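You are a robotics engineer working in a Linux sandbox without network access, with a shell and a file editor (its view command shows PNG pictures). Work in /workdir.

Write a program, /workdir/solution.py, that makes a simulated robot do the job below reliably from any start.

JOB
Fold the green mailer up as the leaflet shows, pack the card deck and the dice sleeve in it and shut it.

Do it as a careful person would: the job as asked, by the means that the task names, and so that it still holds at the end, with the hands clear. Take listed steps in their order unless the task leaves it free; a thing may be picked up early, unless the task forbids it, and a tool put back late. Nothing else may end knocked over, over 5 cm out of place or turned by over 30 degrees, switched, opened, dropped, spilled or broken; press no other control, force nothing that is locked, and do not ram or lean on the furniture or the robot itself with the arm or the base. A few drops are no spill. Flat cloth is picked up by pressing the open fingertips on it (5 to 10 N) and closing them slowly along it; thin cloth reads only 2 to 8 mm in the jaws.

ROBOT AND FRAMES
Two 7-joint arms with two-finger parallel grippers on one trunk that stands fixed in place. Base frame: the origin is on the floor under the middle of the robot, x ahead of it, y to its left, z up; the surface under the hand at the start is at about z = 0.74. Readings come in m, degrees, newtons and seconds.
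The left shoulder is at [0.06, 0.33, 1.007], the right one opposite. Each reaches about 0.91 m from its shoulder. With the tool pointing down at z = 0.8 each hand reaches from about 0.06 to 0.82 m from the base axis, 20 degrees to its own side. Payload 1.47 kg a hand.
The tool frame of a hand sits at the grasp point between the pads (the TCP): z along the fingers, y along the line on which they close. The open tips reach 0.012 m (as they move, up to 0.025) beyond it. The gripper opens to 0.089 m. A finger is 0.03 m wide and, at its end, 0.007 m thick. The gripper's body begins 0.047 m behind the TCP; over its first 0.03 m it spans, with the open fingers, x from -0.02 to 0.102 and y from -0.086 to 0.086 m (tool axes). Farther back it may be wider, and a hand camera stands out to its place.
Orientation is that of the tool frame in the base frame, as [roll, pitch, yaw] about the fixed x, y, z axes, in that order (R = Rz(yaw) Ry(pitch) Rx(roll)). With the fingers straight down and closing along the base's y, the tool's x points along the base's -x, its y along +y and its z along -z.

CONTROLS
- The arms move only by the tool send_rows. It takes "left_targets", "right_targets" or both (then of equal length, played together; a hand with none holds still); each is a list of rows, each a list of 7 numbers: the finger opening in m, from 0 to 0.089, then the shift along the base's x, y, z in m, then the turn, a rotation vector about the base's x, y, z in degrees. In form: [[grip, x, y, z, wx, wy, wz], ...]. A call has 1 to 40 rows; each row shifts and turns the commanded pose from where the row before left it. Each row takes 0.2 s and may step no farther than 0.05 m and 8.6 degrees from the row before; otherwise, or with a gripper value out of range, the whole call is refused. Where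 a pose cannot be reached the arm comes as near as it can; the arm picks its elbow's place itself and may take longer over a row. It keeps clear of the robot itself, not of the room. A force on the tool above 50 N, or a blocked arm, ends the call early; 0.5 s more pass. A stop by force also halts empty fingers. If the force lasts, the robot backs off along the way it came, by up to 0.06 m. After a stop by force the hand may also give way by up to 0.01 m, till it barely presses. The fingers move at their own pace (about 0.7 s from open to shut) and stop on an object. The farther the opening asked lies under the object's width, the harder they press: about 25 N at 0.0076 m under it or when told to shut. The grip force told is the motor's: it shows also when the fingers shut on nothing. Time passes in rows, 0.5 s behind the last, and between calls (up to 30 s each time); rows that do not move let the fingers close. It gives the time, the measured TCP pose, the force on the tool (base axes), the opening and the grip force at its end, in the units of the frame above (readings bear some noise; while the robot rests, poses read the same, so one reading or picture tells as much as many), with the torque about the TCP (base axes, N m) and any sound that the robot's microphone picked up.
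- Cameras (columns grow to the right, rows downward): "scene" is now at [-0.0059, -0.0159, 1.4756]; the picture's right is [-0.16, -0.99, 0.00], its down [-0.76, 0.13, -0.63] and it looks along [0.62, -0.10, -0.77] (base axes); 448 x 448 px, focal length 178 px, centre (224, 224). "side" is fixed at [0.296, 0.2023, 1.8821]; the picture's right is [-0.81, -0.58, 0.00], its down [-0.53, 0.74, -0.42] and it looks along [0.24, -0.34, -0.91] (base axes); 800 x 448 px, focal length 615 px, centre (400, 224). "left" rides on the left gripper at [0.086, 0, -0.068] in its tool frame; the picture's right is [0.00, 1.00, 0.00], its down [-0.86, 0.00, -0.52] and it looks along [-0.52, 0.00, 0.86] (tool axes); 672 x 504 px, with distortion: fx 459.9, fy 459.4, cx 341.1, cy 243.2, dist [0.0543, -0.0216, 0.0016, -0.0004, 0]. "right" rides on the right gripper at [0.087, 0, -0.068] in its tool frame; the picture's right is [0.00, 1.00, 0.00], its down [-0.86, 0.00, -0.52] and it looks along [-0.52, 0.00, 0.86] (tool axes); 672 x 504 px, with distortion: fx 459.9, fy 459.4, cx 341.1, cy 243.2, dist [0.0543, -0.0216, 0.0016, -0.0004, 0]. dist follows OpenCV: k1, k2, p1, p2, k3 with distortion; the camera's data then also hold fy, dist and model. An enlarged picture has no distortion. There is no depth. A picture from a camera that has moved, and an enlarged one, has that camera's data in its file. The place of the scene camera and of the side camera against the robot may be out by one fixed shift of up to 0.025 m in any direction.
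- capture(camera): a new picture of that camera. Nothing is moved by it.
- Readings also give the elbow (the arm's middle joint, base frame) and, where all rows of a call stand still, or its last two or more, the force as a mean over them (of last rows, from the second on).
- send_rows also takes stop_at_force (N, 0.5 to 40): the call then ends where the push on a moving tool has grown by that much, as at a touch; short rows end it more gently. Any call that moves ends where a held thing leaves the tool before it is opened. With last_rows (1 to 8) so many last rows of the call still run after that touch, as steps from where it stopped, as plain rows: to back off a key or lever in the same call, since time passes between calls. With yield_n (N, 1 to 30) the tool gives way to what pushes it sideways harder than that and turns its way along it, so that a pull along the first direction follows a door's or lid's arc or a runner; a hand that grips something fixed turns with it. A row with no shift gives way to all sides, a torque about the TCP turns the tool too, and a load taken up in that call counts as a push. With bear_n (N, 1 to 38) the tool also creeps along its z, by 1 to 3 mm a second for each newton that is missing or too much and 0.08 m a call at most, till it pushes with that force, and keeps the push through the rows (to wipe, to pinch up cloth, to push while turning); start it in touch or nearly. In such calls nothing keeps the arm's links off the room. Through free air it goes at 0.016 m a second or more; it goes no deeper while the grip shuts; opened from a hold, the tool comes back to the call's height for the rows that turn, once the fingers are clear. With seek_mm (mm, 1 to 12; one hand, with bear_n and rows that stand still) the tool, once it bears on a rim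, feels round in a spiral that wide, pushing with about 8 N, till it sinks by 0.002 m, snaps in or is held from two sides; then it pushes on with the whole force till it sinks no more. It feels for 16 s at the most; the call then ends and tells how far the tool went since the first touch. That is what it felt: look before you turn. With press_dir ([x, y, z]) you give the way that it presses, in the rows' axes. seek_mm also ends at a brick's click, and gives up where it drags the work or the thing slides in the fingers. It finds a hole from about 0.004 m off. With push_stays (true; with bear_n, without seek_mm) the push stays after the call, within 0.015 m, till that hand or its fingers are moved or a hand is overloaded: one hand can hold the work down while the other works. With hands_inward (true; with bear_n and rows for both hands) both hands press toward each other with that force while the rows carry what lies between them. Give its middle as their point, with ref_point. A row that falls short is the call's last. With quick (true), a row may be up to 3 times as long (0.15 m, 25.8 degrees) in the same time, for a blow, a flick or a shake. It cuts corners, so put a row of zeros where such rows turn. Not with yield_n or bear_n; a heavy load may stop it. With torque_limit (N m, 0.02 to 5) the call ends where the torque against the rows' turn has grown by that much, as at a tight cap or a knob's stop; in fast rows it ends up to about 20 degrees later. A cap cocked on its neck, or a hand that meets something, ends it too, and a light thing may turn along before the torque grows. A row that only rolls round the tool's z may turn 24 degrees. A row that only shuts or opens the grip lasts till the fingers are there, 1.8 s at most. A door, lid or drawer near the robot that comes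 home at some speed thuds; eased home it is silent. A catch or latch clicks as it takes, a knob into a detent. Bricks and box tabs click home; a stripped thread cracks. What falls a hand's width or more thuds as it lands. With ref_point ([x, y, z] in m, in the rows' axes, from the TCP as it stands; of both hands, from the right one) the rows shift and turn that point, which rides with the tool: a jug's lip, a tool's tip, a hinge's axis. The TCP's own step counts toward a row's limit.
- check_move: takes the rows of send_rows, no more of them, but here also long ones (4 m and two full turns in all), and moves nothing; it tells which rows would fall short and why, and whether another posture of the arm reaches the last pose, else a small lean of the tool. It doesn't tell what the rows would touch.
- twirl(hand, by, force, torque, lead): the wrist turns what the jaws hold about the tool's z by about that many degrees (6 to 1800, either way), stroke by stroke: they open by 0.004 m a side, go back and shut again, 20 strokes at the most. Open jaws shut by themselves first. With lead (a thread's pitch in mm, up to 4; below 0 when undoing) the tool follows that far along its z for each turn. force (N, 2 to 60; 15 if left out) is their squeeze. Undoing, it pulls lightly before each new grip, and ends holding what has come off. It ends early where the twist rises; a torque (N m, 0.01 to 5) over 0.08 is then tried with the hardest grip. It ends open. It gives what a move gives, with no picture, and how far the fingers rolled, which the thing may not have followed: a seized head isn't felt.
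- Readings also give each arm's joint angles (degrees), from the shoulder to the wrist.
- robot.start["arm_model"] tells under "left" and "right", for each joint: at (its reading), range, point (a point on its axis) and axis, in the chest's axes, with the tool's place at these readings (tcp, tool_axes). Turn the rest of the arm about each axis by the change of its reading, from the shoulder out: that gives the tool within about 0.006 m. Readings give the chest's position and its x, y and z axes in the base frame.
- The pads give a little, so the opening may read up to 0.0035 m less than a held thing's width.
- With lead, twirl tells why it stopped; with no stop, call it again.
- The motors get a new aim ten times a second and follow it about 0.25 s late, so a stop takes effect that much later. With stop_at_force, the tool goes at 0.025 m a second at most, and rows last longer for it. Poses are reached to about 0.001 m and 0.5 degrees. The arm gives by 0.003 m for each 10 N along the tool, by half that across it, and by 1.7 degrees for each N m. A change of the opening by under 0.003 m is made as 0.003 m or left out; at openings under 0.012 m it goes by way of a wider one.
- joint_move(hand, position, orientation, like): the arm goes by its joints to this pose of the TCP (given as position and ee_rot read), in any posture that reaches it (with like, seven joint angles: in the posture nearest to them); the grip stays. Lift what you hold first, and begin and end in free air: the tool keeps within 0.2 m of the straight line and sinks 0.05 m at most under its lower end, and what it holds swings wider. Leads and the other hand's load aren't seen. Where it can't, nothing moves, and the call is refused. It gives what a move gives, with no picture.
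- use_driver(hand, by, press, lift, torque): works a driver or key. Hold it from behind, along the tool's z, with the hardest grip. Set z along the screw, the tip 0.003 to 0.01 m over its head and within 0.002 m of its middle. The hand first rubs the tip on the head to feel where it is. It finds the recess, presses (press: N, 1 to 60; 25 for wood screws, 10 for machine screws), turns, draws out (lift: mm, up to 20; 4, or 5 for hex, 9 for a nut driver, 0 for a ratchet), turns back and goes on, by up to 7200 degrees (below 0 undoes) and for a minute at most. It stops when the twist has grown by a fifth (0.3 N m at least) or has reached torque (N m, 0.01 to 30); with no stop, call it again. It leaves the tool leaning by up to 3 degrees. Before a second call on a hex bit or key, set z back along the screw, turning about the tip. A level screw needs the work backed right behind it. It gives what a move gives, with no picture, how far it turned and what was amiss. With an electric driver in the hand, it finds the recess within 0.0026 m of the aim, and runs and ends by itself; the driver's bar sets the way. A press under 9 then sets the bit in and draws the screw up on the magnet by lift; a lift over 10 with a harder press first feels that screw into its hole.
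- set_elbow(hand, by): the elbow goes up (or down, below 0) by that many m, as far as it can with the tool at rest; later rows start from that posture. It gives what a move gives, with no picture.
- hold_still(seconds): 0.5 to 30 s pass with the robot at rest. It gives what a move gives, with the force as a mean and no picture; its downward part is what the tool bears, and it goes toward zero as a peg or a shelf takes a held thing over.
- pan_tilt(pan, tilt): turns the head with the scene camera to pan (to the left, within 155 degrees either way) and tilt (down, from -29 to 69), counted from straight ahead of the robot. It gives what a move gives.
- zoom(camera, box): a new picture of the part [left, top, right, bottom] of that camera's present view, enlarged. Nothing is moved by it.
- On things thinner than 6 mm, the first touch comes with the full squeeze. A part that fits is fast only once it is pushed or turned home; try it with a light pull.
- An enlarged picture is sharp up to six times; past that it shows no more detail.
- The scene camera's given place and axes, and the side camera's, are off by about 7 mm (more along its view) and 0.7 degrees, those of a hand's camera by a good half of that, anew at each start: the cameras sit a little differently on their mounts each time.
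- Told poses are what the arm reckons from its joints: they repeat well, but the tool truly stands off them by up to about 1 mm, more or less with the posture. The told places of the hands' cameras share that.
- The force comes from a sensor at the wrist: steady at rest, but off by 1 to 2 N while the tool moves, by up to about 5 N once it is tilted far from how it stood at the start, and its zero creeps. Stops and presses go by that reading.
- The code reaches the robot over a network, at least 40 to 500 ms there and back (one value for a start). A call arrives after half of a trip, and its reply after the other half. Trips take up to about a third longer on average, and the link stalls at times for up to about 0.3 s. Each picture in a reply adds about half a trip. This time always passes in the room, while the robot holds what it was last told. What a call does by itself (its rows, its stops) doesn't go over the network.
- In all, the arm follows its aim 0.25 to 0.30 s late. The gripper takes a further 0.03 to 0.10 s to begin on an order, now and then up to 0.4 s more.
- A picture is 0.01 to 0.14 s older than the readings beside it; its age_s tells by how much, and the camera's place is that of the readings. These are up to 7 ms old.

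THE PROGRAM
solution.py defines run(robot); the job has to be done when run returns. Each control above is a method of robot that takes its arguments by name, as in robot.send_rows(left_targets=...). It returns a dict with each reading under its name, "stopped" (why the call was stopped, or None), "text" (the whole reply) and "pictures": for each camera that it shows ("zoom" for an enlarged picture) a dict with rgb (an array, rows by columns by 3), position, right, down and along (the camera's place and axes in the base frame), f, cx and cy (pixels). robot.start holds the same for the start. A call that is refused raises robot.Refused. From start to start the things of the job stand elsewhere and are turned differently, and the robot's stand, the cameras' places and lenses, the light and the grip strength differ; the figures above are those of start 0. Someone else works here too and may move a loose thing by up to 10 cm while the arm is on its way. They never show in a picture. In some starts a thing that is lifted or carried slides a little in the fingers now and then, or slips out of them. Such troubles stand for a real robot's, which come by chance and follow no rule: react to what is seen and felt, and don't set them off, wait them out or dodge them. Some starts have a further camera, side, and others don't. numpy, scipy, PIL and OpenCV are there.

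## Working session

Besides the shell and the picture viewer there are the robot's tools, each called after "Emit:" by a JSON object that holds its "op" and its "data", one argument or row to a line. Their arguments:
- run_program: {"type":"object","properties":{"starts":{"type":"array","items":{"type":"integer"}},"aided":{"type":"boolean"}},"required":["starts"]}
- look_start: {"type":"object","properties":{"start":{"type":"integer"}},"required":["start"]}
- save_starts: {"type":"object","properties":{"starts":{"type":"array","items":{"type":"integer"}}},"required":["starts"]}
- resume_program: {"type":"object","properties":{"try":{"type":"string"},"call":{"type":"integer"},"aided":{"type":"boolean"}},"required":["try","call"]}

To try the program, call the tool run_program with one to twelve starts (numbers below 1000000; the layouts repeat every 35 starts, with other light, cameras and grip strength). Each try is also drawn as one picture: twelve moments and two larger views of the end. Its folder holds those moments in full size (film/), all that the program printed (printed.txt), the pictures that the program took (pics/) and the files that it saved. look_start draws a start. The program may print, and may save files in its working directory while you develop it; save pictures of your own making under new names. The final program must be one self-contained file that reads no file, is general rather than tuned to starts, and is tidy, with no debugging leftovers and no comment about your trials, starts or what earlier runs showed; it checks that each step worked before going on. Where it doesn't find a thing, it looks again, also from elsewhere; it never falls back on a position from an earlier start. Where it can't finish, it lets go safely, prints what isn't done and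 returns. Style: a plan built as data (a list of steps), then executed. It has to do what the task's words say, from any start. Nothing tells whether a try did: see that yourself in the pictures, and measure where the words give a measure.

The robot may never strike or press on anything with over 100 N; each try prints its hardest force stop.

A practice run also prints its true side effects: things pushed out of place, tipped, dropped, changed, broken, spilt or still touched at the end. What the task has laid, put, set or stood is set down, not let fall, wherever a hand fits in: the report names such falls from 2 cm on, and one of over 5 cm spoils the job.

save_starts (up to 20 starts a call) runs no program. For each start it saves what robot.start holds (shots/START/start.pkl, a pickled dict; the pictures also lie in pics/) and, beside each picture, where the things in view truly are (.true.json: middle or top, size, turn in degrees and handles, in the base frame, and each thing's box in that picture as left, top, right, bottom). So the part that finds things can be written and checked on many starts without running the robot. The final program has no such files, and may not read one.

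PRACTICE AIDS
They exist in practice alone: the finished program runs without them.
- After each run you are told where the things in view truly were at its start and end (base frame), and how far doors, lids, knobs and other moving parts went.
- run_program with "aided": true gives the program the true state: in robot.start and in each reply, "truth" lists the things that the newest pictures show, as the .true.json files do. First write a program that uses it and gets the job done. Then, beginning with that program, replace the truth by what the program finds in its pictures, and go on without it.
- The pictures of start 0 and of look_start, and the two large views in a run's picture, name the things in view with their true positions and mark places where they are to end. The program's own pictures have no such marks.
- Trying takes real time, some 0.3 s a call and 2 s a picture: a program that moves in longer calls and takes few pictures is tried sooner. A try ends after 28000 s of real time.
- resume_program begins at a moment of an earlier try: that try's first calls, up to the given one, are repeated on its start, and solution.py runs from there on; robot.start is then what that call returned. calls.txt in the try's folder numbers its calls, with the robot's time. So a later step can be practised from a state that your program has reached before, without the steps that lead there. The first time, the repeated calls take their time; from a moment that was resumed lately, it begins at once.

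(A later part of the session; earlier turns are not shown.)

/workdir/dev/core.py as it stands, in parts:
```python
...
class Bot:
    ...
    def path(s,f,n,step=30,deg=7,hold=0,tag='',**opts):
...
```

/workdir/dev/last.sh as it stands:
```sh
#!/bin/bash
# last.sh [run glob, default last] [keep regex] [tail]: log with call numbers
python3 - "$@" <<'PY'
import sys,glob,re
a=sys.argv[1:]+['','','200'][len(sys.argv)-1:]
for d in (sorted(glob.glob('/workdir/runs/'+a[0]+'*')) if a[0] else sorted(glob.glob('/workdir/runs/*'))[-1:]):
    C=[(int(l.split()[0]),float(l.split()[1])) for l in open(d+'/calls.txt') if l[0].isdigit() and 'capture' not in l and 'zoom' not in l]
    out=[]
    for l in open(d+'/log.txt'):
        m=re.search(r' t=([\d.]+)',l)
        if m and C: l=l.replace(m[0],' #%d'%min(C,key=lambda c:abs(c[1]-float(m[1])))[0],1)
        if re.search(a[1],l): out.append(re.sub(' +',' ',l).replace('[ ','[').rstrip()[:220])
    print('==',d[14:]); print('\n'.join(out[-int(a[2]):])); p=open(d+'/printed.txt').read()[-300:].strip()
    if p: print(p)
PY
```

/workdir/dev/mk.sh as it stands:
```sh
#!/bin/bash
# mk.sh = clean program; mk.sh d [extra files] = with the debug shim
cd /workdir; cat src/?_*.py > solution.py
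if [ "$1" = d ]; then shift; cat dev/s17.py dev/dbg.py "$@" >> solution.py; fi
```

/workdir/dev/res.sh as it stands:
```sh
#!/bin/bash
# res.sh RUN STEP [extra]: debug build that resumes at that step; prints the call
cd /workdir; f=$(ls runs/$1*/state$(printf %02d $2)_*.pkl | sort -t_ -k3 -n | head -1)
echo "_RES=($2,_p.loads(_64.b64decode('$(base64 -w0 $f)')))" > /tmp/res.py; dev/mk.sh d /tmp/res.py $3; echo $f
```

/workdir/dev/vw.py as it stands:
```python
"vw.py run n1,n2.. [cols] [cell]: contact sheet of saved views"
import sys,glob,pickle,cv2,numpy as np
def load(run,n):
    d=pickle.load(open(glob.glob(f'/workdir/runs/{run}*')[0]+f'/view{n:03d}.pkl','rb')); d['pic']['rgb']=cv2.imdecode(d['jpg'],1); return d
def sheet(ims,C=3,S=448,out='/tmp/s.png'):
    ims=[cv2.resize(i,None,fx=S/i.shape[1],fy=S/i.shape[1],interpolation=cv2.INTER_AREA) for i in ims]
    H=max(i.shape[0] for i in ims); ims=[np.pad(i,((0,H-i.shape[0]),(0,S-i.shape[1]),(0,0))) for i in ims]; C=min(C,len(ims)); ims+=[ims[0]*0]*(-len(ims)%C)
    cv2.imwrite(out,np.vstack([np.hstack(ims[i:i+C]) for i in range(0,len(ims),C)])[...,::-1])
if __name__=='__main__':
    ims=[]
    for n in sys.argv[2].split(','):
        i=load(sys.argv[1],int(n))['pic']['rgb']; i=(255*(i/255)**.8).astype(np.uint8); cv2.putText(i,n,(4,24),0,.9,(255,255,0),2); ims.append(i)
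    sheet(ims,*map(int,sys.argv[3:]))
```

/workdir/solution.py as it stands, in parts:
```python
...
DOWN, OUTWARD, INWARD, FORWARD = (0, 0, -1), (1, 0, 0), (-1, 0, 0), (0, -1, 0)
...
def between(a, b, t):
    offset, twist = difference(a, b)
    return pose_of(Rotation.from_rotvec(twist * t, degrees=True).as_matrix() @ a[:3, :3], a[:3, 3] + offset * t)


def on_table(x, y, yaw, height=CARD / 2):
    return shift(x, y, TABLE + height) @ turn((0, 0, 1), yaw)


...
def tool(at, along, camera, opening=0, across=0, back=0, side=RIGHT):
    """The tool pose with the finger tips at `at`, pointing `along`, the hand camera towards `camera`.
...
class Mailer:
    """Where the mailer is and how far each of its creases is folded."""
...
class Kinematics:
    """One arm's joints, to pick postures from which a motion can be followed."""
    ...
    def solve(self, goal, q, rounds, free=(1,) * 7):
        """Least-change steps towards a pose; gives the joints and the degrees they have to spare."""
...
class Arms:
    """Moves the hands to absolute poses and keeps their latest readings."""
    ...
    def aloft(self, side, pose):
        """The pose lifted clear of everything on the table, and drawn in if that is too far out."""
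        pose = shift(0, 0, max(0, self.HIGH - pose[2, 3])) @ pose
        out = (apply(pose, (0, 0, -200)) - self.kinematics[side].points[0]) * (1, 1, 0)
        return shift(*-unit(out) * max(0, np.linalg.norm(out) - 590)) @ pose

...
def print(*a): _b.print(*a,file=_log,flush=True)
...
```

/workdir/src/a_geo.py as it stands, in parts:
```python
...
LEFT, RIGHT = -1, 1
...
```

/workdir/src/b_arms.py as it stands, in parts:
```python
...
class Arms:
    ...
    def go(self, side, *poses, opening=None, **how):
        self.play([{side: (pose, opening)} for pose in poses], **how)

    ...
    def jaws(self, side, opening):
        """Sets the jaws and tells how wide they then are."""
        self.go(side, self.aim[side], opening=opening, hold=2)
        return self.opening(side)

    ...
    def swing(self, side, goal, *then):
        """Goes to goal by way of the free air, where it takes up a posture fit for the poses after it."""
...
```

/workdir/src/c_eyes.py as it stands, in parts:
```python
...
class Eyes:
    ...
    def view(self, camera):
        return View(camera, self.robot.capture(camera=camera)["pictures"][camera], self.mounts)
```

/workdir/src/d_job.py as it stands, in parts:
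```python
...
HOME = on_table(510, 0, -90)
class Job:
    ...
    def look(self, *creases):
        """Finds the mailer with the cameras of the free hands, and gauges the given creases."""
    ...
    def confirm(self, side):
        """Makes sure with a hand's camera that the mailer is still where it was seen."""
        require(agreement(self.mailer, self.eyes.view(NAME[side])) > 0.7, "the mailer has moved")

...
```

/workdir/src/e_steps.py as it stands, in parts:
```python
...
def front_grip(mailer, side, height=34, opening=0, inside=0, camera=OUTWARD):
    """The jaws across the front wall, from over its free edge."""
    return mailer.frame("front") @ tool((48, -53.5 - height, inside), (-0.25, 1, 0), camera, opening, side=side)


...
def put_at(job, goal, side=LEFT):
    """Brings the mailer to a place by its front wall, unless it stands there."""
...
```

```bash
cd /workdir && ls runs/045_start6/pics | head -20; ls runs/045_start6/film; sed -n '420,432p' runs/045_start6/calls.txt | cut -c1-200; dev/last.sh 044_start11 '' 400 | sed -n '/STEP 2/,/STEP 3/p' | cut -c1-170
```

```text
470_left.json
470_left.png
471_left.json
471_left.png
472_right.json
472_right.png
475_right.json
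475_right.png
518_left.json
518_left.png
522_right.json
522_right.png
00_0s.png
01_42s.png
02_69s.png
03_107s.png
04_136s.png
05_201s.png
06_251s.png
07_352s.png
08_443s.png
09_613s.png
10_723s.png
11_832s.png
420 745.5 s capture
421 745.6 s capture
422 745.8 s capture
423 747.9 s joint_move
424 750.2 s send_rows
425 750.4 s capture
426 752.2 s send_rows
427 754.0 s send_rows
428 755.6 s send_rows
429 756.4 s send_rows
430 758.1 s joint_move
431 759.5 s send_rows
432 761.1 s send_rows
STEP 2 clear_away call=28
 item dice find v7 True s=2.00 q=0.00 err=-21.0,9.0,1.0
swing:367<hover<find<clear_away:1098 #35 |r e=0,0,0 F=0,0,0 g=88.7 dbox=3,-4,0,-0
hover:1023<find<clear_away:1098 #36 |r e=0,0,0 F=0,0,0 g=66.1 dbox=3,-4,0,-0
 item dice hover:1024 v8 True s=2.18 q=1.00 err=0.1,7.4,0.1
hover:1023<find<clear_away:1098 #38 |r e=0,0,0 F=0,0,0 g=66.1 dbox=3,-4,0,-0
 item dice hover:1024 v9 True s=2.18 q=1.00 err=0.3,7.5,0.1
 MOVED dice sleeve [0.403, -0.35, 0.751] [0.369, -0.31, 0.751] 157.0 0
take<clear_away:1101 #40 |r e=0,0,0 F=0,0,0 g=66.1 dbox=3,-4,0,-0
 MOVED dice sleeve [0.369, -0.31, 0.751] [0.345, -0.28, 0.751] 156.0 0
take<clear_away:1101 #41 |r e=0,0,0 F=0,0,0 g=66.1 dbox=3,-4,0,-0
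take<clear_away:1101 #42 |r e=0,0,0 F=0,0,0 g=66.1 dbox=3,-4,0,-0
pinch:617<take<clear_away:1101 #43 |r e=0,0,0 F=0,0,0 g=16.0 dbox=3,-4,0,-0
Could not put the dice sleeve aside: the right hand shut to 16.0 mm and missed its hold
relieve<stand_clear:705 #44 |r e=0,0,0 F=0,0,0 g=16.0 dbox=3,-4,0,-0
stand_clear:708 #45 |r e=-1,0,0 F=0,0,0 g=16.0 dbox=3,-4,0,-0
 look v11 q=0.99 err=-3.0,3.7,0.2 edge=270.0
STEP 2 clear_away call=54
swing:367<hover<find<clear_away:1098 #57 |r e=0,0,0 F=0,0,0 g=88.7 dbox=3,-4,0,-0
hover:1023<find<clear_away:1098 #58 |r e=0,0,1 F=0,0,0 g=66.1 dbox=3,-4,0,-0
 item dice hover:1024 v12 True s=1.49 q=0.45 err=45.7,-12.1,0.3
hover:1023<find<clear_away:1098 #60 |r e=-1,0,1 F=0,0,0 g=66.1 dbox=3,-4,0,-0
 item dice hover:1024 v13 True s=1.98 q=0.71 err=16.6,-0.1,0.3
hover:1023<find<clear_away:1098 #62 |r e=0,0,0 F=0,0,0 g=66.1 dbox=3,-4,0,-0
 item dice hover:1024 v14 True s=2.16 q=1.00 err=-1.0,7.8,0.3
hover:1023<find<clear_away:1098 #64 |r e=0,0,0 F=0,0,0 g=66.1 dbox=3,-4,0,-0
 item dice hover:1024 v15 True s=2.21 q=1.00 err=-0.6,7.9,0.4
take<clear_away:1101 #66 |r e=0,-1,0 F=0,0,0 g=66.1 dbox=3,-4,0,-0
take<clear_away:1101 #67 |r e=0,-1,0 F=0,0,0 g=66.1 dbox=3,-4,0,-0
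take<clear_away:1101 #68 |r e=0,-1,0 F=0,0,0 g=66.1 dbox=3,-4,0,-0
pinch:617<take<clear_away:1101 #69 |r e=0,-1,0 F=0,0,0 g=25.6 dbox=3,-4,0,-0
take<clear_away:1101 #70 |r e=-1,-1,0 F=0,0,-1 g=25.6 dbox=3,-4,0,-0 held=-4,0,19 tilt=0
bring<clear_away:1103 #71 |r e=-1,-1,0 F=0,0,-1 g=25.6 dbox=3,-4,0,-0 held=-3,0,20 tilt=0
set_down<clear_away:1104 #72 |r e=0,0,2 F=0,0,0 g=25.6 dbox=3,-4,0,-0 held=-3,0,20 tilt=0 !! stopped in row 10 (right hand): the force on the tool changed by as much as w
set_down<clear_away:1104 #73 |r e=0,0,0 F=0,0,0 g=34.4 dbox=3,-4,0,-0 held=-3,0,20 tilt=0
set_down<clear_away:1104 #74 |r e=0,-1,0 F=0,0,0 g=34.7 dbox=3,-4,0,-0
STEP 3 drag_to_edge call=74
```

```bash
cd /workdir && cat > /tmp/e.py <<'E'
_END=15
def fold_flaps(job):
    arms,mailer=job.arms,job.mailer; side=LEFT
    put_at(job, HOME); job.look()
    g=front_grip(mailer, side, 46)
    arms.swing(side, front_grip(mailer, side, 120), g); job.confirm(-side)
    arms.jaws(side, 32); arms.go(side, g, step=15, hold=1)
    job.eyes.view('right'); job.eyes.view('left')
    for o in (26,20,14,8,0):
        arms.jaws(side,o); job.eyes.view('left')
    job.eyes.view('right')
    raise SystemExit
E
dev/res.sh 044_start6 14 /tmp/e.py
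```

```text
runs/044_start6/state14_420.pkl
```

Emit:
{"op": "resume_program", "data": {
  "try": "044_start6",
  "call": 420,
  "aided": true
}}

```text
start 6: the program ran to its end; ended at 763 s after 20 calls; force stops 0; side effects: mo box front is still touched; picture: runs/046_start6/film.png
truly, at the start (base frame, m): green mailer middle [0.5, 0.128, 0.741], turned -104.0 degrees; card deck middle [0.623, 0.431, 0.749], turned 98.0 degrees; green mailer inside top [0.504, 0.127, 0.742], turned -104.0 degrees; dice sleeve middle [0.417, -0.246, 0.751], turned -122.0 degrees; green mailer right inner wall middle [0.453, -0.054, 0.741], turned to 0.0 degrees (shut 90.0, open 0.0); green mailer right wall top middle [0.461, -0.022, 0.741], turned to 0.0 degrees (shut 90.0, open 0.0); green mailer right outer wall middle [0.469, 0.01, 0.741], turned to -0.0 degrees (shut 90.0, open 0.0); green mailer right back ear middle [0.552, -0.001, 0.741], turned to 0.0 degrees (shut 90.0, open 0.0); green mailer right front ear middle [0.392, 0.04, 0.741], turned to -0.0 degrees (shut 90.0, open 0.0); green mailer right lid wing middle [0.637, -0.017, 0.741], turned to 0.0 degrees (shut 90.0, open 0.0); green mailer left front ear middle [0.448, 0.257, 0.741], turned to -0.0 degrees (shut 90.0, open 0.0); green mailer back wall middle [0.582, 0.107, 0.741], turned to -0.0 degrees (shut 90.0, open 0.0); green mailer front wall middle [0.418, 0.149, 0.741], turned to 0.0 degrees (shut 90.0, open 0.0); green mailer left inner wall middle [0.547, 0.31, 0.741], turned to 0.0 degrees (shut 90.0, open 0.0); green mailer left wall top middle [0.539, 0.278, 0.741], turned to 0.0 degrees (shut 90.0, open 0.0); green mailer left outer wall middle [0.53, 0.246,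 0.741], turned to -0.0 degrees (shut 90.0, open 0.0)
truly, at the end (base frame, m): green mailer middle [0.511, 0.0, 0.741], turned -90.0 degrees; card deck middle [0.514, 0.001, 0.752], turned -90.0 degrees; green mailer inside top [0.515, 0.0, 0.742], turned -90.0 degrees; dice sleeve middle [0.497, -0.001, 0.772], turned -90.0 degrees; green mailer left wall top middle [0.511, 0.089, 0.803], turned to 87.9 degrees (shut 90.0, open 0.0); green mailer front wall middle [0.458, 0.001, 0.772], turned to 90.8 degrees (shut 90.0, open 0.0); green mailer left inner wall middle [0.511, 0.087, 0.773], turned to 92.4 degrees (shut 90.0, open 0.0); green mailer left outer wall middle [0.511, 0.092, 0.772], turned to 89.6 degrees (shut 90.0, open 0.0); green mailer left back ear middle [0.541, 0.089, 0.77], turned to 89.5 degrees (shut 90.0, open 0.0); green mailer back wall middle [0.564, 0.0, 0.772], turned to 90.1 degrees (shut 90.0, open 0.0); green mailer left lid wing middle [0.564, 0.106, 0.856], turned to 1.2 degrees (shut 90.0, open 0.0); green mailer lid middle [0.564, 0.0, 0.855], turned to -0.3 degrees (shut 90.0, open 0.0); green mailer right front ear middle [0.481, -0.088, 0.77], turned to 89.5 degrees (shut 90.0, open 0.0); green mailer right wall top middle [0.511, -0.088, 0.803], turned to 89.9 degrees (shut 90.0, open 0.0); green mailer right inner wall middle [0.511, -0.086, 0.773], turned to 90.5 degrees (shut 90.0, open 0.0); green mailer right outer wall middle [0.511, -0.091, 0.772], turned to 89.6 degrees (shut 90.0, open 0.0)
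truly, parts that move: green mailer right inner wall turns from 90 (shut) to 0 (open) degrees: 0 at the start, 0 to 90.5 on the way, 90.5 at the end; green mailer right wall top turns from 90 (shut) to 0 (open) degrees: 0 at the start, 0 to 89.9 on the way, 89.9 at the end; green mailer right outer wall turns from 90 (shut) to 0 (open) degrees: -0 at the start, -0 to 89.6 on the way, 89.6 at the end; green mailer right back ear turns from 90 (shut) to 0 (open) degrees: 0 at the start, 0 to 89.5 on the way, 89.5 at the end; green mailer right front ear turns from 90 (shut) to 0 (open) degrees: -0 at the start, -0 to 89.5 on the way, 89.5 at the end; green mailer right lid wing turns from 90 (shut) to 0 (open) degrees: 0 at the start, 0 to 0.1 on the way, 0.1 at the end; green mailer left front ear turns from 90 (shut) to 0 (open) degrees: -0 at the start, -0 to 89.5 on the way, 89.5 at the end; green mailer back wall turns from 90 (shut) to 0 (open) degrees: -0 at the start, -0 to 90.1 on the way, 90.1 at the end
```

```bash
cd /workdir && dev/last.sh 046 '' 20; ls runs/046*/view*; dev/py dev/vw.py 046 4,5,10,11 2 672
```

```text
== 046_start6
STEP 14 fold_flaps call=420
 look fold_flaps:1472 v2 q=0.94 err=1.0,-0.8,-0.2 fr=91/91 ba=91/90
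swing<fold_flaps:1474 #424 |l e=0,-1,1 F=0,2,1 g=88.7 dbox=-1,1,0,0 INcard=-1,3,10,0,0 INdice=1,-14,31,0,0
fold_flaps:1475 #426 |l e=0,0,0 F=0,1,1 g=31.9 dbox=-1,1,0,0
fold_flaps:1475 #427 |l e=0,0,0 F=0,1,1 g=31.9 dbox=-1,1,0,0
fold_flaps:1478 #430 |l e=0,0,0 F=0,1,1 g=26.0 dbox=-1,1,0,0
fold_flaps:1478 #432 |l e=0,0,0 F=0,1,1 g=20.1 dbox=-1,1,0,0
fold_flaps:1478 #434 |l e=0,0,0 F=0,1,1 g=13.9 dbox=-1,1,0,0
fold_flaps:1478 #436 |l e=0,0,0 F=0,1,1 g=7.7 dbox=-1,1,0,0
fold_flaps:1478 #438 |l e=0,0,0 F=0,1,1 g=1.9 dbox=0,2,0,0
runs/046_start6/view001.pkl
runs/046_start6/view002.pkl
runs/046_start6/view003.pkl
runs/046_start6/view004.pkl
runs/046_start6/view005.pkl
runs/046_start6/view006.pkl
runs/046_start6/view007.pkl
runs/046_start6/view008.pkl
runs/046_start6/view009.pkl
runs/046_start6/view010.pkl
runs/046_start6/view011.pkl
```

View /tmp/s.png

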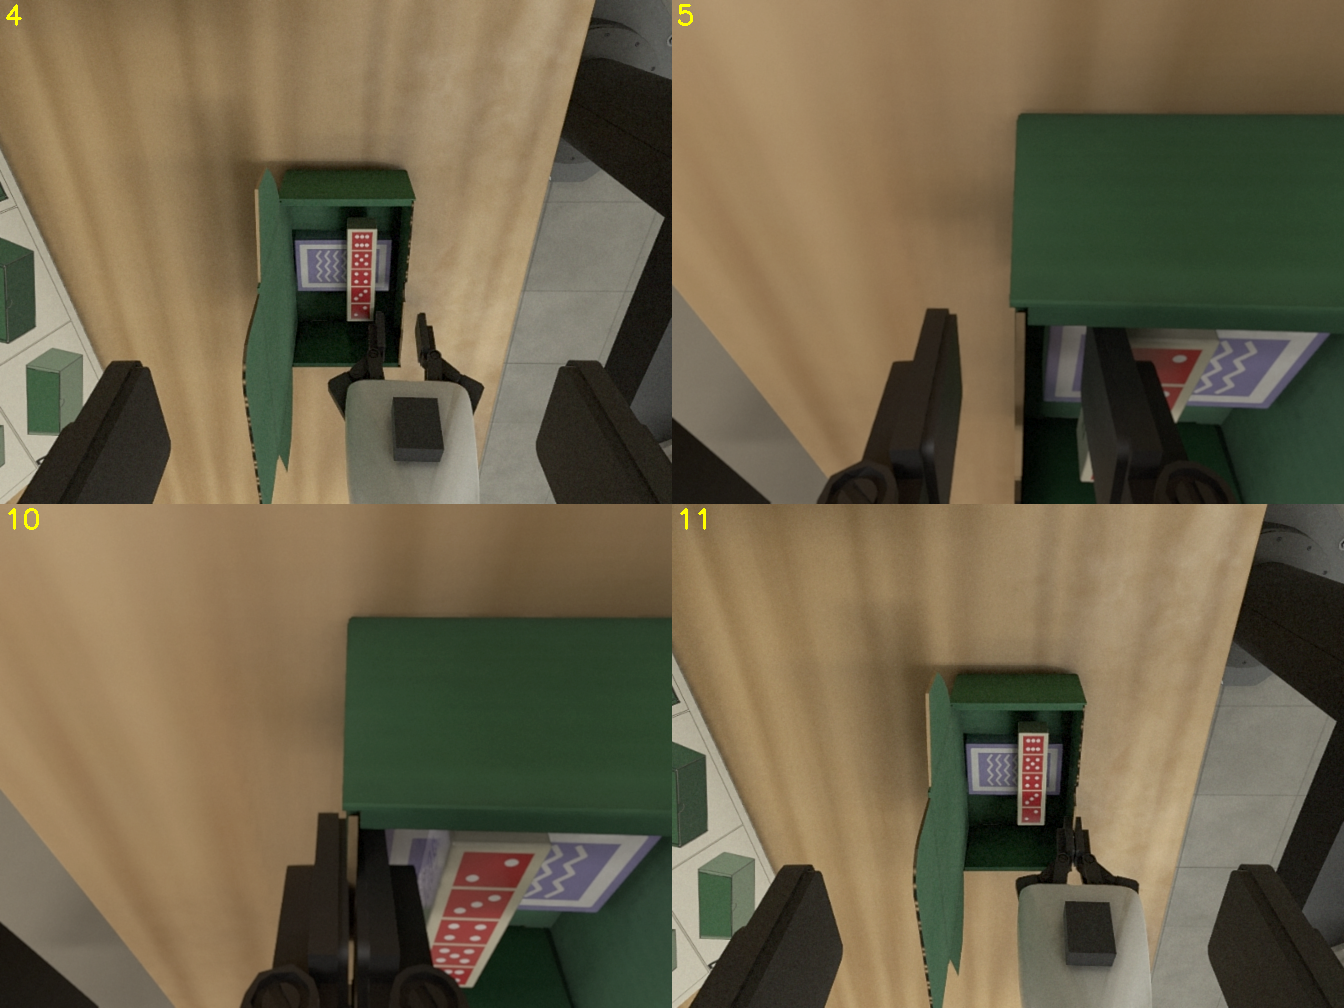

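```bash
cd /workdir; for r in 044_start12 044_start7; do dev/last.sh $r '' 900 | sed -n '/STEP 9/,/STEP 11/p' | sed -n '1,36p' | cut -c1-150 | sed 's/<roll_side:[0-9]*//; s/dbox=/d=/'; done
```

```text
STEP 9 raise_back call=217
swing:367<hold_front<raise_back:934 #219 |r e=0,0,0 F=0,0,0 g=88.8 d=0,0,0,-1 fr=80 beR=84 ba=65 beL=83
hold_front<raise_back:934 #221 |r e=0,0,0 F=0,0,0 g=32.1 d=0,0,0,-1 fr=80 beR=84 ba=65 beL=83
hold_front<raise_back:934 #222 |r e=0,0,0 F=0,0,0 g=31.6 d=0,0,0,-1 fr=80 beR=84 ba=65 beL=83
pinch:617<hold_front<raise_back:934 #223 |r e=0,0,0 F=0,0,0 g=1.9 d=0,0,0,0 fr=80 beR=84 ba=65 beL=83
glide:639<hold_front<raise_back:934 #224 |r e=-1,0,1 F=0,0,0 g=1.9 d=-1,0,0,0 fr=86 beR=84 ba=65 beL=83
swing<raise_back:939 #226 |l e=0,0,0 F=0,-1,0 g=88.8 d=-1,0,0,0 fr=85 beL=83 beR=84 ba=65
raise_back:940 #227 |l e=0,0,0 F=0,0,0 g=23.5 d=-1,0,0,0 fr=85 beL=83 beR=84 ba=65
raise_back:941 #228 |l e=0,0,0 F=0,0,0 g=23.5 d=-1,0,0,0 beL=83 fr=85 ba=65 beR=84
pinch<raise_back:942 #229 |l e=0,0,0 F=0,0,0 g=1.9 d=-1,0,0,0 beL=82 fr=85 ba=65 beR=84
glide<raise_back:943 #230 |r e=0,0,0 F=0,-1,0 g=1.9 |l e=0,0,0 F=-1,0,3 g=1.9 d=-1,0,0,0 beL=82 fr=86 beR=84
let_go:623 #231 |r e=0,0,0 F=0,0,0 g=28.1 d=0,0,0,0 beL=82 fr=80 beR=84
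let_go:625 #232 |r e=0,0,0 F=0,0,0 g=28.1 d=0,0,0,0 beL=82 fr=80 beR=84
let_go:623 #233 |l e=0,0,0 F=0,0,1 g=28.1 d=0,0,0,0 beL=82 ba=76 fr=80 beR=84
let_go:625 #234 |l e=0,0,0 F=0,0,0 g=28.1 d=0,0,0,0 beL=82 fr=80 beR=84
 look v44 q=0.97 err=-1.1,-0.3,-0.2 fr=80/80 ba=77/76
STEP 10 roll_side call=242
swing:367<hold_front<put_at #244 |r e=0,0,1 F=0,0,0 g=88.8 d=1,0,0,0 fr=80 beR=84 ba=76 beL=82
hold_front:760<put_at #246 |r e=0,0,0 F=0,0,0 g=31.6 d=1,0,0,0 fr=80 beR=84 ba=76 beL=82
hold_front:761<put_at #247 |r e=0,1,0 F=0,0,0 g=31.6 d=1,0,0,0 fr=80 beR=84 ba=76 beL=82
pinch:617<hold_front<put_at #248 |r e=0,0,1 F=0,0,0 g=1.9 d=0,0,0,0 fr=80 beR=83 ba=76 beL=82
glide:639<hold_front<put_at #249 |r e=0,1,1 F=0,0,0 g=1.9 d=0,0,0,0 fr=86 beR=83 ba=75 beL=82
glide:639<carry<put_at #250 |r e=0,1,0 F=0,0,0 g=1.9 d=0,0,-3,0 fr=83 beR=83 ba=74 beL=82
glide:639<carry<put_at #251 |r e=0,1,1 F=0,0,0 g=1.9 d=0,0,-3,0 fr=83 beR=83 ba=73 beL=82
carry:791<put_at #252 |r e=1,1,19 F=0,-1,2 g=1.9 d=1,0,-6,0 fr=86 beR=83 ba=73 beL=82 !! stopped in row 6 (right hand): the force on 
relieve:344<carry<put_at #253 |r e=0,0,0 F=0,0,0 g=1.9 d=1,0,-6,0 fr=86 beR=83 ba=73 beL=82
let_go:623<carry<put_at #254 |r e=0,0,0 F=0,0,0 g=28.1 d=1,0,0,0 fr=80 beR=83 ba=73 beL=82
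let_go:625<carry<put_at #255 |r e=-1,0,0 F=0,0,0 g=28.1 d=1,0,0,0 fr=80 beR=83 ba=73 beL=82
 look roll_side:954 v47 q=0.97 err=-0.8,-0.1,0.2 fr=80/80 ba=74/73
swing:367<hold_side #263 |l e=0,-1,0 F=0,0,0 g=88.8 d=1,0,0,-0 beL=82 fr=80 ba=73
hold_side #265 |l e=0,0,0 F=0,0,0 g=31.6 d=1,0,0,-0 beL=82 fr=80 ba=73 beR=83
hold_side #266 |l e=0,0,0 F=0,0,0 g=31.6 d=1,0,0,-0 beL=82 fr=80 ba=73 beR=83
pinch:617<hold_side #267 |l e=0,0,0 F=0,0,0 g=1.9 d=2,0,0,-0 fr=80 ba=72 beR=83
hold_side #268 |l e=2,-5,11 F=-4,0,18 g=2.4 d=2,0,0,-0 feL=95 beL=95 fr=81 ba=73 beR=83
hold_side #269 |l e=4,-8,15 F=-2,-3,21 g=3.2 d=2,0,1,-0 feL=100 beL=100 fr=83 ba=75 beR=83
hold_side #270 |l e=4,-10,18 F=-1,-5,24 g=3.5 d=2,0,1,-0 feL=103 beL=103 fr=85 ba=77 beR=83
STEP 9 raise_back call=227
swing:367<hold_front<raise_back:934 #229 |r e=1,0,1 F=0,0,0 g=88.8 d=-0,0,0,-0 fr=82 beR=85 ba=66 beL=86
hold_front<raise_back:934 #231 |r e=1,-1,0 F=0,0,0 g=32.0 d=-0,0,0,-0 fr=82 beR=85 ba=66 beL=86
hold_front<raise_back:934 #232 |r e=0,-1,0 F=0,0,0 g=32.0 d=-0,0,0,-0 fr=82 beR=85 ba=66 beL=86
pinch:617<hold_front<raise_back:934 #233 |r e=0,-1,0 F=0,0,0 g=2.0 d=-0,0,0,1 fr=82 beR=85 ba=66 beL=86
glide:639<hold_front<raise_back:934 #234 |r e=-1,0,0 F=0,0,0 g=2.0 d=-0,1,0,1 fr=86 beR=85 ba=66 beL=86
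swing<raise_back:939 #236 |l e=0,-1,0 F=0,0,0 g=88.8 d=-0,1,0,1 fr=86 beL=86 beR=85 ba=66
raise_back:940 #237 |l e=0,0,0 F=0,0,0 g=24.0 d=-0,1,0,1 fr=86 beL=86 beR=85 ba=66
raise_back:941 #238 |l e=0,0,0 F=0,0,0 g=24.0 d=-0,1,0,1 beL=86 fr=86 ba=66 beR=85
pinch<raise_back:942 #239 |l e=0,1,0 F=1,1,0 g=2.0 d=-0,0,0,1 beL=86 fr=86 ba=66 beR=85
glide<raise_back:943 #240 |r e=-1,0,0 F=0,0,0 g=2.0 |l e=0,0,0 F=0,1,0 g=2.0 d=-0,0,0,-0 beL=86 fr=86 beR=85
let_go:623 #241 |r e=-1,0,0 F=0,0,0 g=28.1 d=-0,0,0,-0 beL=86 fr=82 beR=85
let_go:625 #242 |r e=0,0,0 F=0,0,0 g=28.1 d=-0,0,0,1 beL=86 fr=82 beR=85
let_go:623 #243 |l e=0,0,0 F=0,0,-1 g=28.1 d=-0,0,0,1 beL=86 ba=79 fr=82 beR=85
let_go:625 #244 |l e=0,1,-1 F=0,0,-1 g=28.1 d=-0,0,0,1 beL=86 fr=82 beR=85 ba=79
 look v44 q=0.98 err=0.1,-0.5,-0.6 fr=82/82 ba=80/79
STEP 10 roll_side call=252
swing:367<hold_front<put_at #254 |r e=0,-1,0 F=0,0,0 g=88.8 d=-0,0,0,1 fr=82 beR=85 ba=79 beL=86
hold_front:760<put_at #256 |r e=0,0,1 F=0,0,0 g=31.6 d=-0,0,0,1 fr=82 beR=85 ba=79 beL=86
hold_front:761<put_at #257 |r e=0,0,0 F=0,0,0 g=31.6 d=-0,0,0,1 fr=82 beR=85 ba=79 beL=86
pinch:617<hold_front<put_at #258 |r e=0,0,0 F=0,0,0 g=2.0 d=-0,0,0,1 fr=81 beR=85 ba=79 beL=86
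glide:639<hold_front<put_at #259 |r e=0,1,0 F=0,0,0 g=2.0 d=-0,1,0,1 fr=86 beR=85 ba=78 beL=86
glide:639<carry<put_at #260 |r e=0,0,0 F=0,0,0 g=2.0 d=-0,0,-3,1 fr=82 beR=85 ba=77 beL=86
glide:639<carry<put_at #261 |r e=0,-1,1 F=0,0,0 g=2.0 d=0,0,-3,0 fr=82 beR=85 ba=76 beL=86
carry:791<put_at #262 |r e=0,0,18 F=0,0,0 g=2.0 d=1,0,-6,0 fr=86 beR=85 ba=76 beL=86 !! stopped in row 6 (right hand): the force on t
relieve:344<carry<put_at #263 |r e=0,0,0 F=0,0,0 g=2.0 d=1,0,-6,0 fr=86 beR=85 ba=76 beL=86
let_go:623<carry<put_at #264 |r e=0,0,0 F=0,0,0 g=28.1 d=1,0,0,0 fr=82 beR=85 ba=76 beL=86
let_go:625<carry<put_at #265 |r e=-1,0,0 F=0,0,0 g=28.1 d=1,0,0,0 fr=82 beR=85 ba=76 beL=86
 look roll_side:954 v47 q=0.97 err=-0.3,0.1,-0.2 fr=82/82 ba=77/76
swing:367<hold_side #273 |l e=0,0,0 F=0,0,0 g=88.4 d=0,-0,0,0 beL=86 fr=82 ba=76
hold_side #275 |l e=-1,0,-1 F=0,1,-1 g=31.6 d=0,-0,0,0 beL=86 fr=82 ba=76 beR=85
hold_side #276 |l e=0,0,-1 F=0,0,0 g=31.6 d=0,-0,0,0 beL=86 fr=82 ba=76 beR=85
pinch:617<hold_side #277 |l e=0,0,-1 F=0,0,0 g=2.0 d=0,-0,0,0 fr=81 ba=76 beR=84
hold_side #278 |l e=1,-4,11 F=-4,1,16 g=2.4 d=0,-0,0,0 feL=94 beL=94 fr=82 ba=76 beR=84
hold_side #279 |l e=3,-8,14 F=-4,-3,21 g=3.6 d=0,-0,0,0 feL=100 beL=100 fr=85 ba=79 beR=84
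hold_side #280 |l e=3,-9,17 F=-4,-4,23 g=4.0 d=0,-0,0,0 feL=102 beL=103 fr=86 ba=81 beR=84
```

```bash
cd /workdir && for r in 044_start12 044_start7 044_start4 044_start6 044_start8 044_start10 044_start11; do echo $r; dev/last.sh $r '' 900 | sed -n '/STEP 10/,/STEP 11/p' | grep -E '^(hold_side|pinch:617<hold_side|relieve:344<hold_side)' | sed -n '3,11p' | cut -c1-150 | sed 's/<roll_side:[0-9]*//; s/dbox=[^ ]*//; s/^[^#]*#//; s/ .eR=[0-9]*//g'; done
```

```text
044_start12
267 |l e=0,0,0 F=0,0,0 g=1.9  fr=80 ba=72
268 |l e=2,-5,11 F=-4,0,18 g=2.4  feL=95 beL=95 fr=81 ba=73
269 |l e=4,-8,15 F=-2,-3,21 g=3.2  feL=100 beL=100 fr=83 ba=75
270 |l e=4,-10,18 F=-1,-5,24 g=3.5  feL=103 beL=103 fr=85 ba=77
271 |l e=5,-10,20 F=0,-6,25 g=4.1  feL=105 beL=105 fr=87 ba=79
272 |l e=5,-11,21 F=0,-6,28 g=4.3  feL=106 beL=107 ba=80
273 |l e=6,-12,22 F=0,-6,30 g=4.9  feL=108 beL=108 ba=82
274 |l e=1,-1,2 F=-1,1,4 g=4.9  feL=108 beL=108 ba=82
348 |l e=0,0,0 F=0,0,0 g=31.6  beL=83 fr=80 ba=76 iR=70
044_start7
277 |l e=0,0,-1 F=0,0,0 g=2.0  fr=81 ba=76
278 |l e=1,-4,11 F=-4,1,16 g=2.4  feL=94 beL=94 fr=82 ba=76
279 |l e=3,-8,14 F=-4,-3,21 g=3.6  feL=100 beL=100 fr=85 ba=79
280 |l e=3,-9,17 F=-4,-4,23 g=4.0  feL=102 beL=103 fr=86 ba=81
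281 |l e=4,-9,18 F=-3,-4,25 g=4.0  feL=103 beL=103 ba=84
282 |l e=4,-10,19 F=-3,-4,27 g=4.4  feL=104 beL=104 ba=86
283 |l e=4,-11,21 F=-4,-4,29 g=4.8  feL=105 beL=106 ba=87
284 |l e=1,-1,3 F=-1,2,4 g=4.4  feL=104 beL=104 ba=87
044_start4
299 |l e=0,0,0 F=0,0,0 g=1.9  fr=80 ba=73
300 |l e=1,-3,9 F=-4,1,14 g=2.4  feL=94 beL=94 fr=83 ba=75
301 |l e=1,-2,7 F=-1,1,11 g=1.9  ba=84
302 |l e=1,-2,11 F=-4,3,19 g=1.9  ba=84
303 |l e=1,-2,12 F=-5,3,20 g=1.9  ba=87
304 |l e=1,0,2 F=-1,0,4 g=1.9 
044_start6
244 |l e=0,1,0 F=0,0,1 g=1.9  fr=80 ba=74
245 |l e=1,-3,11 F=-4,0,16 g=2.8  feL=95 beL=95 fr=82 ba=76
246 |l e=1,-3,7 F=-1,-1,10 g=1.9  ba=87
247 |l e=1,-3,10 F=-3,0,16 g=1.9  ba=87
248 |l e=1,-3,13 F=-5,3,22 g=1.9 
249 |l e=1,-3,14 F=-6,3,23 g=1.9 
250 |l e=0,0,2 F=1,0,3 g=1.9 
044_start8
270 |l e=0,0,0 F=0,0,0 g=2.1  fr=80 ba=73
271 |l e=1,-2,9 F=-3,1,13 g=2.5  feL=93 beL=93 fr=84 ba=75
272 |l e=1,-2,7 F=-2,1,10 g=2.1  ba=84
273 |l e=1,-2,11 F=-4,3,18 g=2.1  ba=84
274 |l e=2,-3,11 F=-5,3,19 g=2.1  ba=87
275 |l e=0,0,2 F=-1,1,4 g=2.1  ba=87
044_start10
292 |l e=0,0,0 F=0,0,0 g=2.1  fr=80 ba=73
293 |l e=2,-4,11 F=-4,0,15 g=2.4  feL=95 beL=95 fr=82 ba=74
294 |l e=3,-8,14 F=-3,-4,19 g=3.3  feL=101 beL=101 fr=84 ba=77
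295 |l e=2,-4,9 F=-1,-1,13 g=2.1  ba=87
296 |l e=1,0,2 F=-2,1,5 g=2.1  ba=87
044_start11
279 |l e=0,0,0 F=0,-1,0 g=2.0  fr=80 ba=72
280 |l e=1,-4,11 F=-5,0,17 g=2.3  feL=94 beL=94 fr=81 ba=73
281 |l e=2,-7,14 F=-5,-3,20 g=3.2  feL=98 beL=99 fr=84 ba=77
282 |l e=1,-7,14 F=-5,-2,21 g=3.6  feL=98 beL=99 fr=87 ba=82
283 |l e=2,-4,11 F=-4,0,18 g=2.3 
284 |l e=0,-1,3 F=-2,0,6 g=2.3 
```

```bash
cd /workdir && dev/mk.sh && cat > /tmp/p1.py <<'E'
import sys,pickle,numpy as np; sys.path.insert(0,'/workdir')
from solution import *
st=pickle.load(open('/workdir/shots/17/start.pkl','rb')); K=Kinematics(st,LEFT)
print(np.degrees(K.limits).round().tolist())
class A: HIGH=1070; kinematics={LEFT:K}
def way(edge):
    pose=on_table(edge+76,0,-90)
    def lifter(v, height): return pose @ tool((50, v, height), (-0.25, 0.28, -1), INWARD, 80, across=-40, back=14, side=LEFT)
    g=lambda a,p=pose:front_grip(Mailer(p, {"front": a}), LEFT, camera=INWARD)
    b=on_table(np.clip(480, edge + 100, edge + 160), 0, -90)
    return [Arms.aloft(A,LEFT,lifter(-135,150)),lifter(-135,150),lifter(-117,0),g(72),g(100),g(125),g(146),g(110),g(80),g(80,b)]
for edge in (260,323,420):
    W=way(edge); print(edge)
    for q0 in ([92,-46,-30,139,-32,66,-19],[109,-49,-60,155,-65,50,3],[129,-78,-60,160,-77,81,22],[-20,0,30,110,0,100,0]):
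        q,sp=K.solve(W[0],np.radians([q0]),40,free=(1,1,0,1,1,1,1)); o=[f'{sp[0]:.0f}']; Q=[np.degrees(q[0]).round().astype(int).tolist()]
        for a,b in zip(W,W[1:]):
            m=99
            for k in range(1,9): q,sp=K.solve(between(a,b,k/8),q,4); m=min(m,sp[0])
            o.append(f'{m:.0f}'); Q.append(np.degrees(q[0]).round().astype(int).tolist())
        print(' ',' '.join(o),Q[0],Q[3],Q[6])
E
python3 /tmp/p1.py; dev/last.sh 044_start01 '!!|Could' 12 | cut -c1-400 | head -5; grep -m2 -o "reach.*" runs/044_start01/log.txt | cut -c1-400
```

```text
[[-175.0, 175.0], [-116.0, 118.0], [-175.0, 175.0], [-3.0, 181.0], [-175.0, 175.0], [-95.0, 178.0], [-175.0, 175.0]]
260
  40 19 -156 2 8 28 18 20 10 9 [110, -56, -30, 141, -40, 77, 1] [79, -7, -38, 162, -84, 5, 31] [157, -55, -126, 113, -2, 73, -48]
  -1503 16 13 14 6 1 -2 -1 5 11 [156, -86, -60, 138, -74, 108, 37] [128, -102, -89, 165, -114, 95, 18] [139, -118, -87, 107, -58, 104, -6]
  -1624 21 18 18 20 31 24 25 22 23 [133, -67, -60, 139, -70, 81, 21] [127, -67, -86, 163, -103, 63, 27] [141, -92, -102, 110, -39, 86, -19]
  38 16 -10 -9 4 31 52 37 11 11 [16, -55, 30, 143, 27, 68, -59] [9, -9, 60, 170, 37, -6, -59] [5, 39, 23, 112, 23, 77, -69]
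323
  43 23 -9 -8 5 27 17 19 12 12 [93, -45, -30, 138, -32, 66, -16] [126, 3, -88, 161, -46, -5, -7] [158, -66, -123, 96, -10, 83, -44]
  -1158 27 24 24 18 14 10 11 18 23 [142, -78, -60, 133, -73, 97, 21] [126, -91, -89, 157, -110, 81, 12] [147, -106, -90, 93, -49, 102, -16]
  -1337 27 25 25 27 26 20 21 30 31 [131, -71, -60, 135, -71, 85, 15] [126, -76, -90, 156, -105, 68, 16] [147, -96, -97, 94, -41, 96, -21]
  42 22 -47 -7 4 39 61 47 12 -25 [10, -45, 30, 139, 26, 63, -64] [-45, -4, 100, 163, 30, -6, -66] [-14, 57, 45, 97, 2, 82, -53]
420
  52 29 6 6 13 58 34 43 21 21 [75, -28, -30, 129, -18, 55, -38] [69, 12, -24, 145, 54, 2, -99] [29, 66, -21, 59, 45, 112, -77]
  -463 37 24 24 26 21 6 10 29 30 [112, -40, -60, 127, -45, 61, -16] [143, -28, -115, 141, -82, 19, 6] [169, -81, -119, 61, -19, 102, -43]
  -399 36 31 31 27 23 10 15 27 33 [135, -71, -60, 123, -70, 89, 0] [128, -83, -92, 142, -106, 70, 2] [165, -97, -93, 59, -43, 111, -31]
  52 29 -1 0 9 48 37 46 16 16 [3, -28, 30, 129, 20, 56, -68] [12, 11, 18, 148, -36, -1, -27] [-4, 71, 41, 62, -1, 100, -53]
== 044_start01
 !! margin -22 [92, -46, -30, 139, -32, 66, -19] swing<fold_front:859
glide<fold_front:870 #109 |l e=-64,2,24 F=-1,0,5 g=2.0 dbox=1,1,0,0 fr=72 !! row 1 (row 1: the arm can't take that pose from this posture; short by 0.006 m and 6.0 degrees)
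Could not fold up the front wall: a pose is out of reach
 !! margin -9 [92, -45, -30, 138, -32, 66, -17] swing<fold_front:859
reach
```

```bash
cd /workdir && grep -E "Could|MOVED" runs/04[234]*/log.txt | grep -vE "front wall|side wall" | cut -c6-150; echo; grep -h "held=" runs/04[234]*/log.txt | grep -oE "^[a-z_]*|g=[0-9.]*|held=[^ ]*|tilt=[0-9]*" | paste -sd' ' | sed 's/ \(take\|bring\|set_down\)/\n\1/g' | sed 's/-0/0/g; s/g=\([0-9]*\)\.[0-9]/g=\1/' | awk '{split($3,a,/[=,]/); k=$1" "$2" "int(a[2]/4)*4","int(a[3]/4)*4","int(a[4]/4)*4" "$4; c[k]++} END{for(k in c) print c[k],k}' | sort -k2 | column -c 160; dev/last.sh 044_start4 '' 900 | sed -n '/STEP 2/,/STEP 3/p' | grep -v "item\|hover" | cut -c1-130 | head -12
```

```text
042_start11/log.txt:Could not find the blank: the mailer is not to be found
042_start11/log.txt:Could not find the blank: the mailer is not to be found
042_start11/log.txt:Could not find the blank: the mailer is not to be found
042_start11/log.txt:Could not find the blank: the mailer is not to be found
042_start3/log.txt:Could not press the lid home: a crease stands at 82 degrees
042_start3/log.txt:Could not press the lid home: a crease stands at 82 degrees
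042_start3/log.txt:Could not press the lid home: a crease stands at 82 degrees
042_start3/log.txt:Could not press the lid home: a crease stands at 82 degrees
043_start9/log.txt:Could not put the card deck aside: the card deck is not to be found
044_start10/log.txt:Could not put the card deck aside: the card deck slipped out
044_start11/log.txt:  MOVED dice sleeve [0.403, -0.35, 0.751] [0.369, -0.31, 0.751] 157.0 0
044_start11/log.txt:  MOVED dice sleeve [0.369, -0.31, 0.751] [0.345, -0.28, 0.751] 156.0 0
044_start11/log.txt:Could not put the dice sleeve aside: the right hand shut to 16.0 mm and missed its hold
044_start11/log.txt:Could not pack the dice sleeve: the dice sleeve is out of reach
044_start11/log.txt:Could not pack the dice sleeve: the dice sleeve is out of reach
044_start11/log.txt:Could not pack the dice sleeve: the dice sleeve is out of reach
044_start11/log.txt:Could not pack the dice sleeve: the dice sleeve is out of reach
044_start4/log.txt:Could not put the dice sleeve aside: the dice sleeve slipped out
044_start4/log.txt:Could not pack the dice sleeve: the dice sleeve slipped out
044_start4/log.txt:  MOVED dice sleeve [0.501, 0.032, 0.772] [0.483, 0.031, 0.771] 106.0 21
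044_start4/log.txt:Could not press the lid home: stopped in row 16 (left hand): the force on the tool passed its limit at 50 N (the readings are 
044_start6/log.txt:  MOVED dice sleeve [0.497, 0.034, 0.772] [0.48, 0.032, 0.772] -76.0 21

STEP 2 clear_away call=33
take<clear_away:1101 #45 |r e=0,0,1 F=0,0,1 g=65.9 dbox=1,-1,0,0
take<clear_away:1101 #46 |r e=0,0,0 F=0,1,0 g=65.9 dbox=1,-1,0,0
take<clear_away:1101 #47 |r e=0,0,0 F=0,1,0 g=65.9 dbox=1,-1,0,0
pinch:617<take<clear_away:1101 #48 |r e=0,0,0 F=0,1,0 g=25.7 dbox=1,-1,0,0
take<clear_away:1101 #49 |r e=0,0,0 F=0,0,0 g=25.7 dbox=1,-1,0,0 held=-4,1,19 tilt=0
bring<clear_away:1103 #51 |r e=0,0,0 F=0,0,0 g=15.9 dbox=1,-1,0,0 held=35,-2,59 tilt=0
Could not put the dice sleeve aside: the dice sleeve slipped out
relieve<stand_clear:705 #52 |r e=0,0,0 F=0,0,0 g=15.9 dbox=1,-1,0,0
stand_clear:707 #53 |r e=0,0,0 F=0,0,0 g=35.9 dbox=1,-1,0,0
stand_clear:708 #54 |r e=0,0,0 F=0,0,0 g=35.9 dbox=1,-1,0,0
 look v13 q=0.97 err=-0.1,0.6,0.0 edge=380.0bash: column: command not found
```

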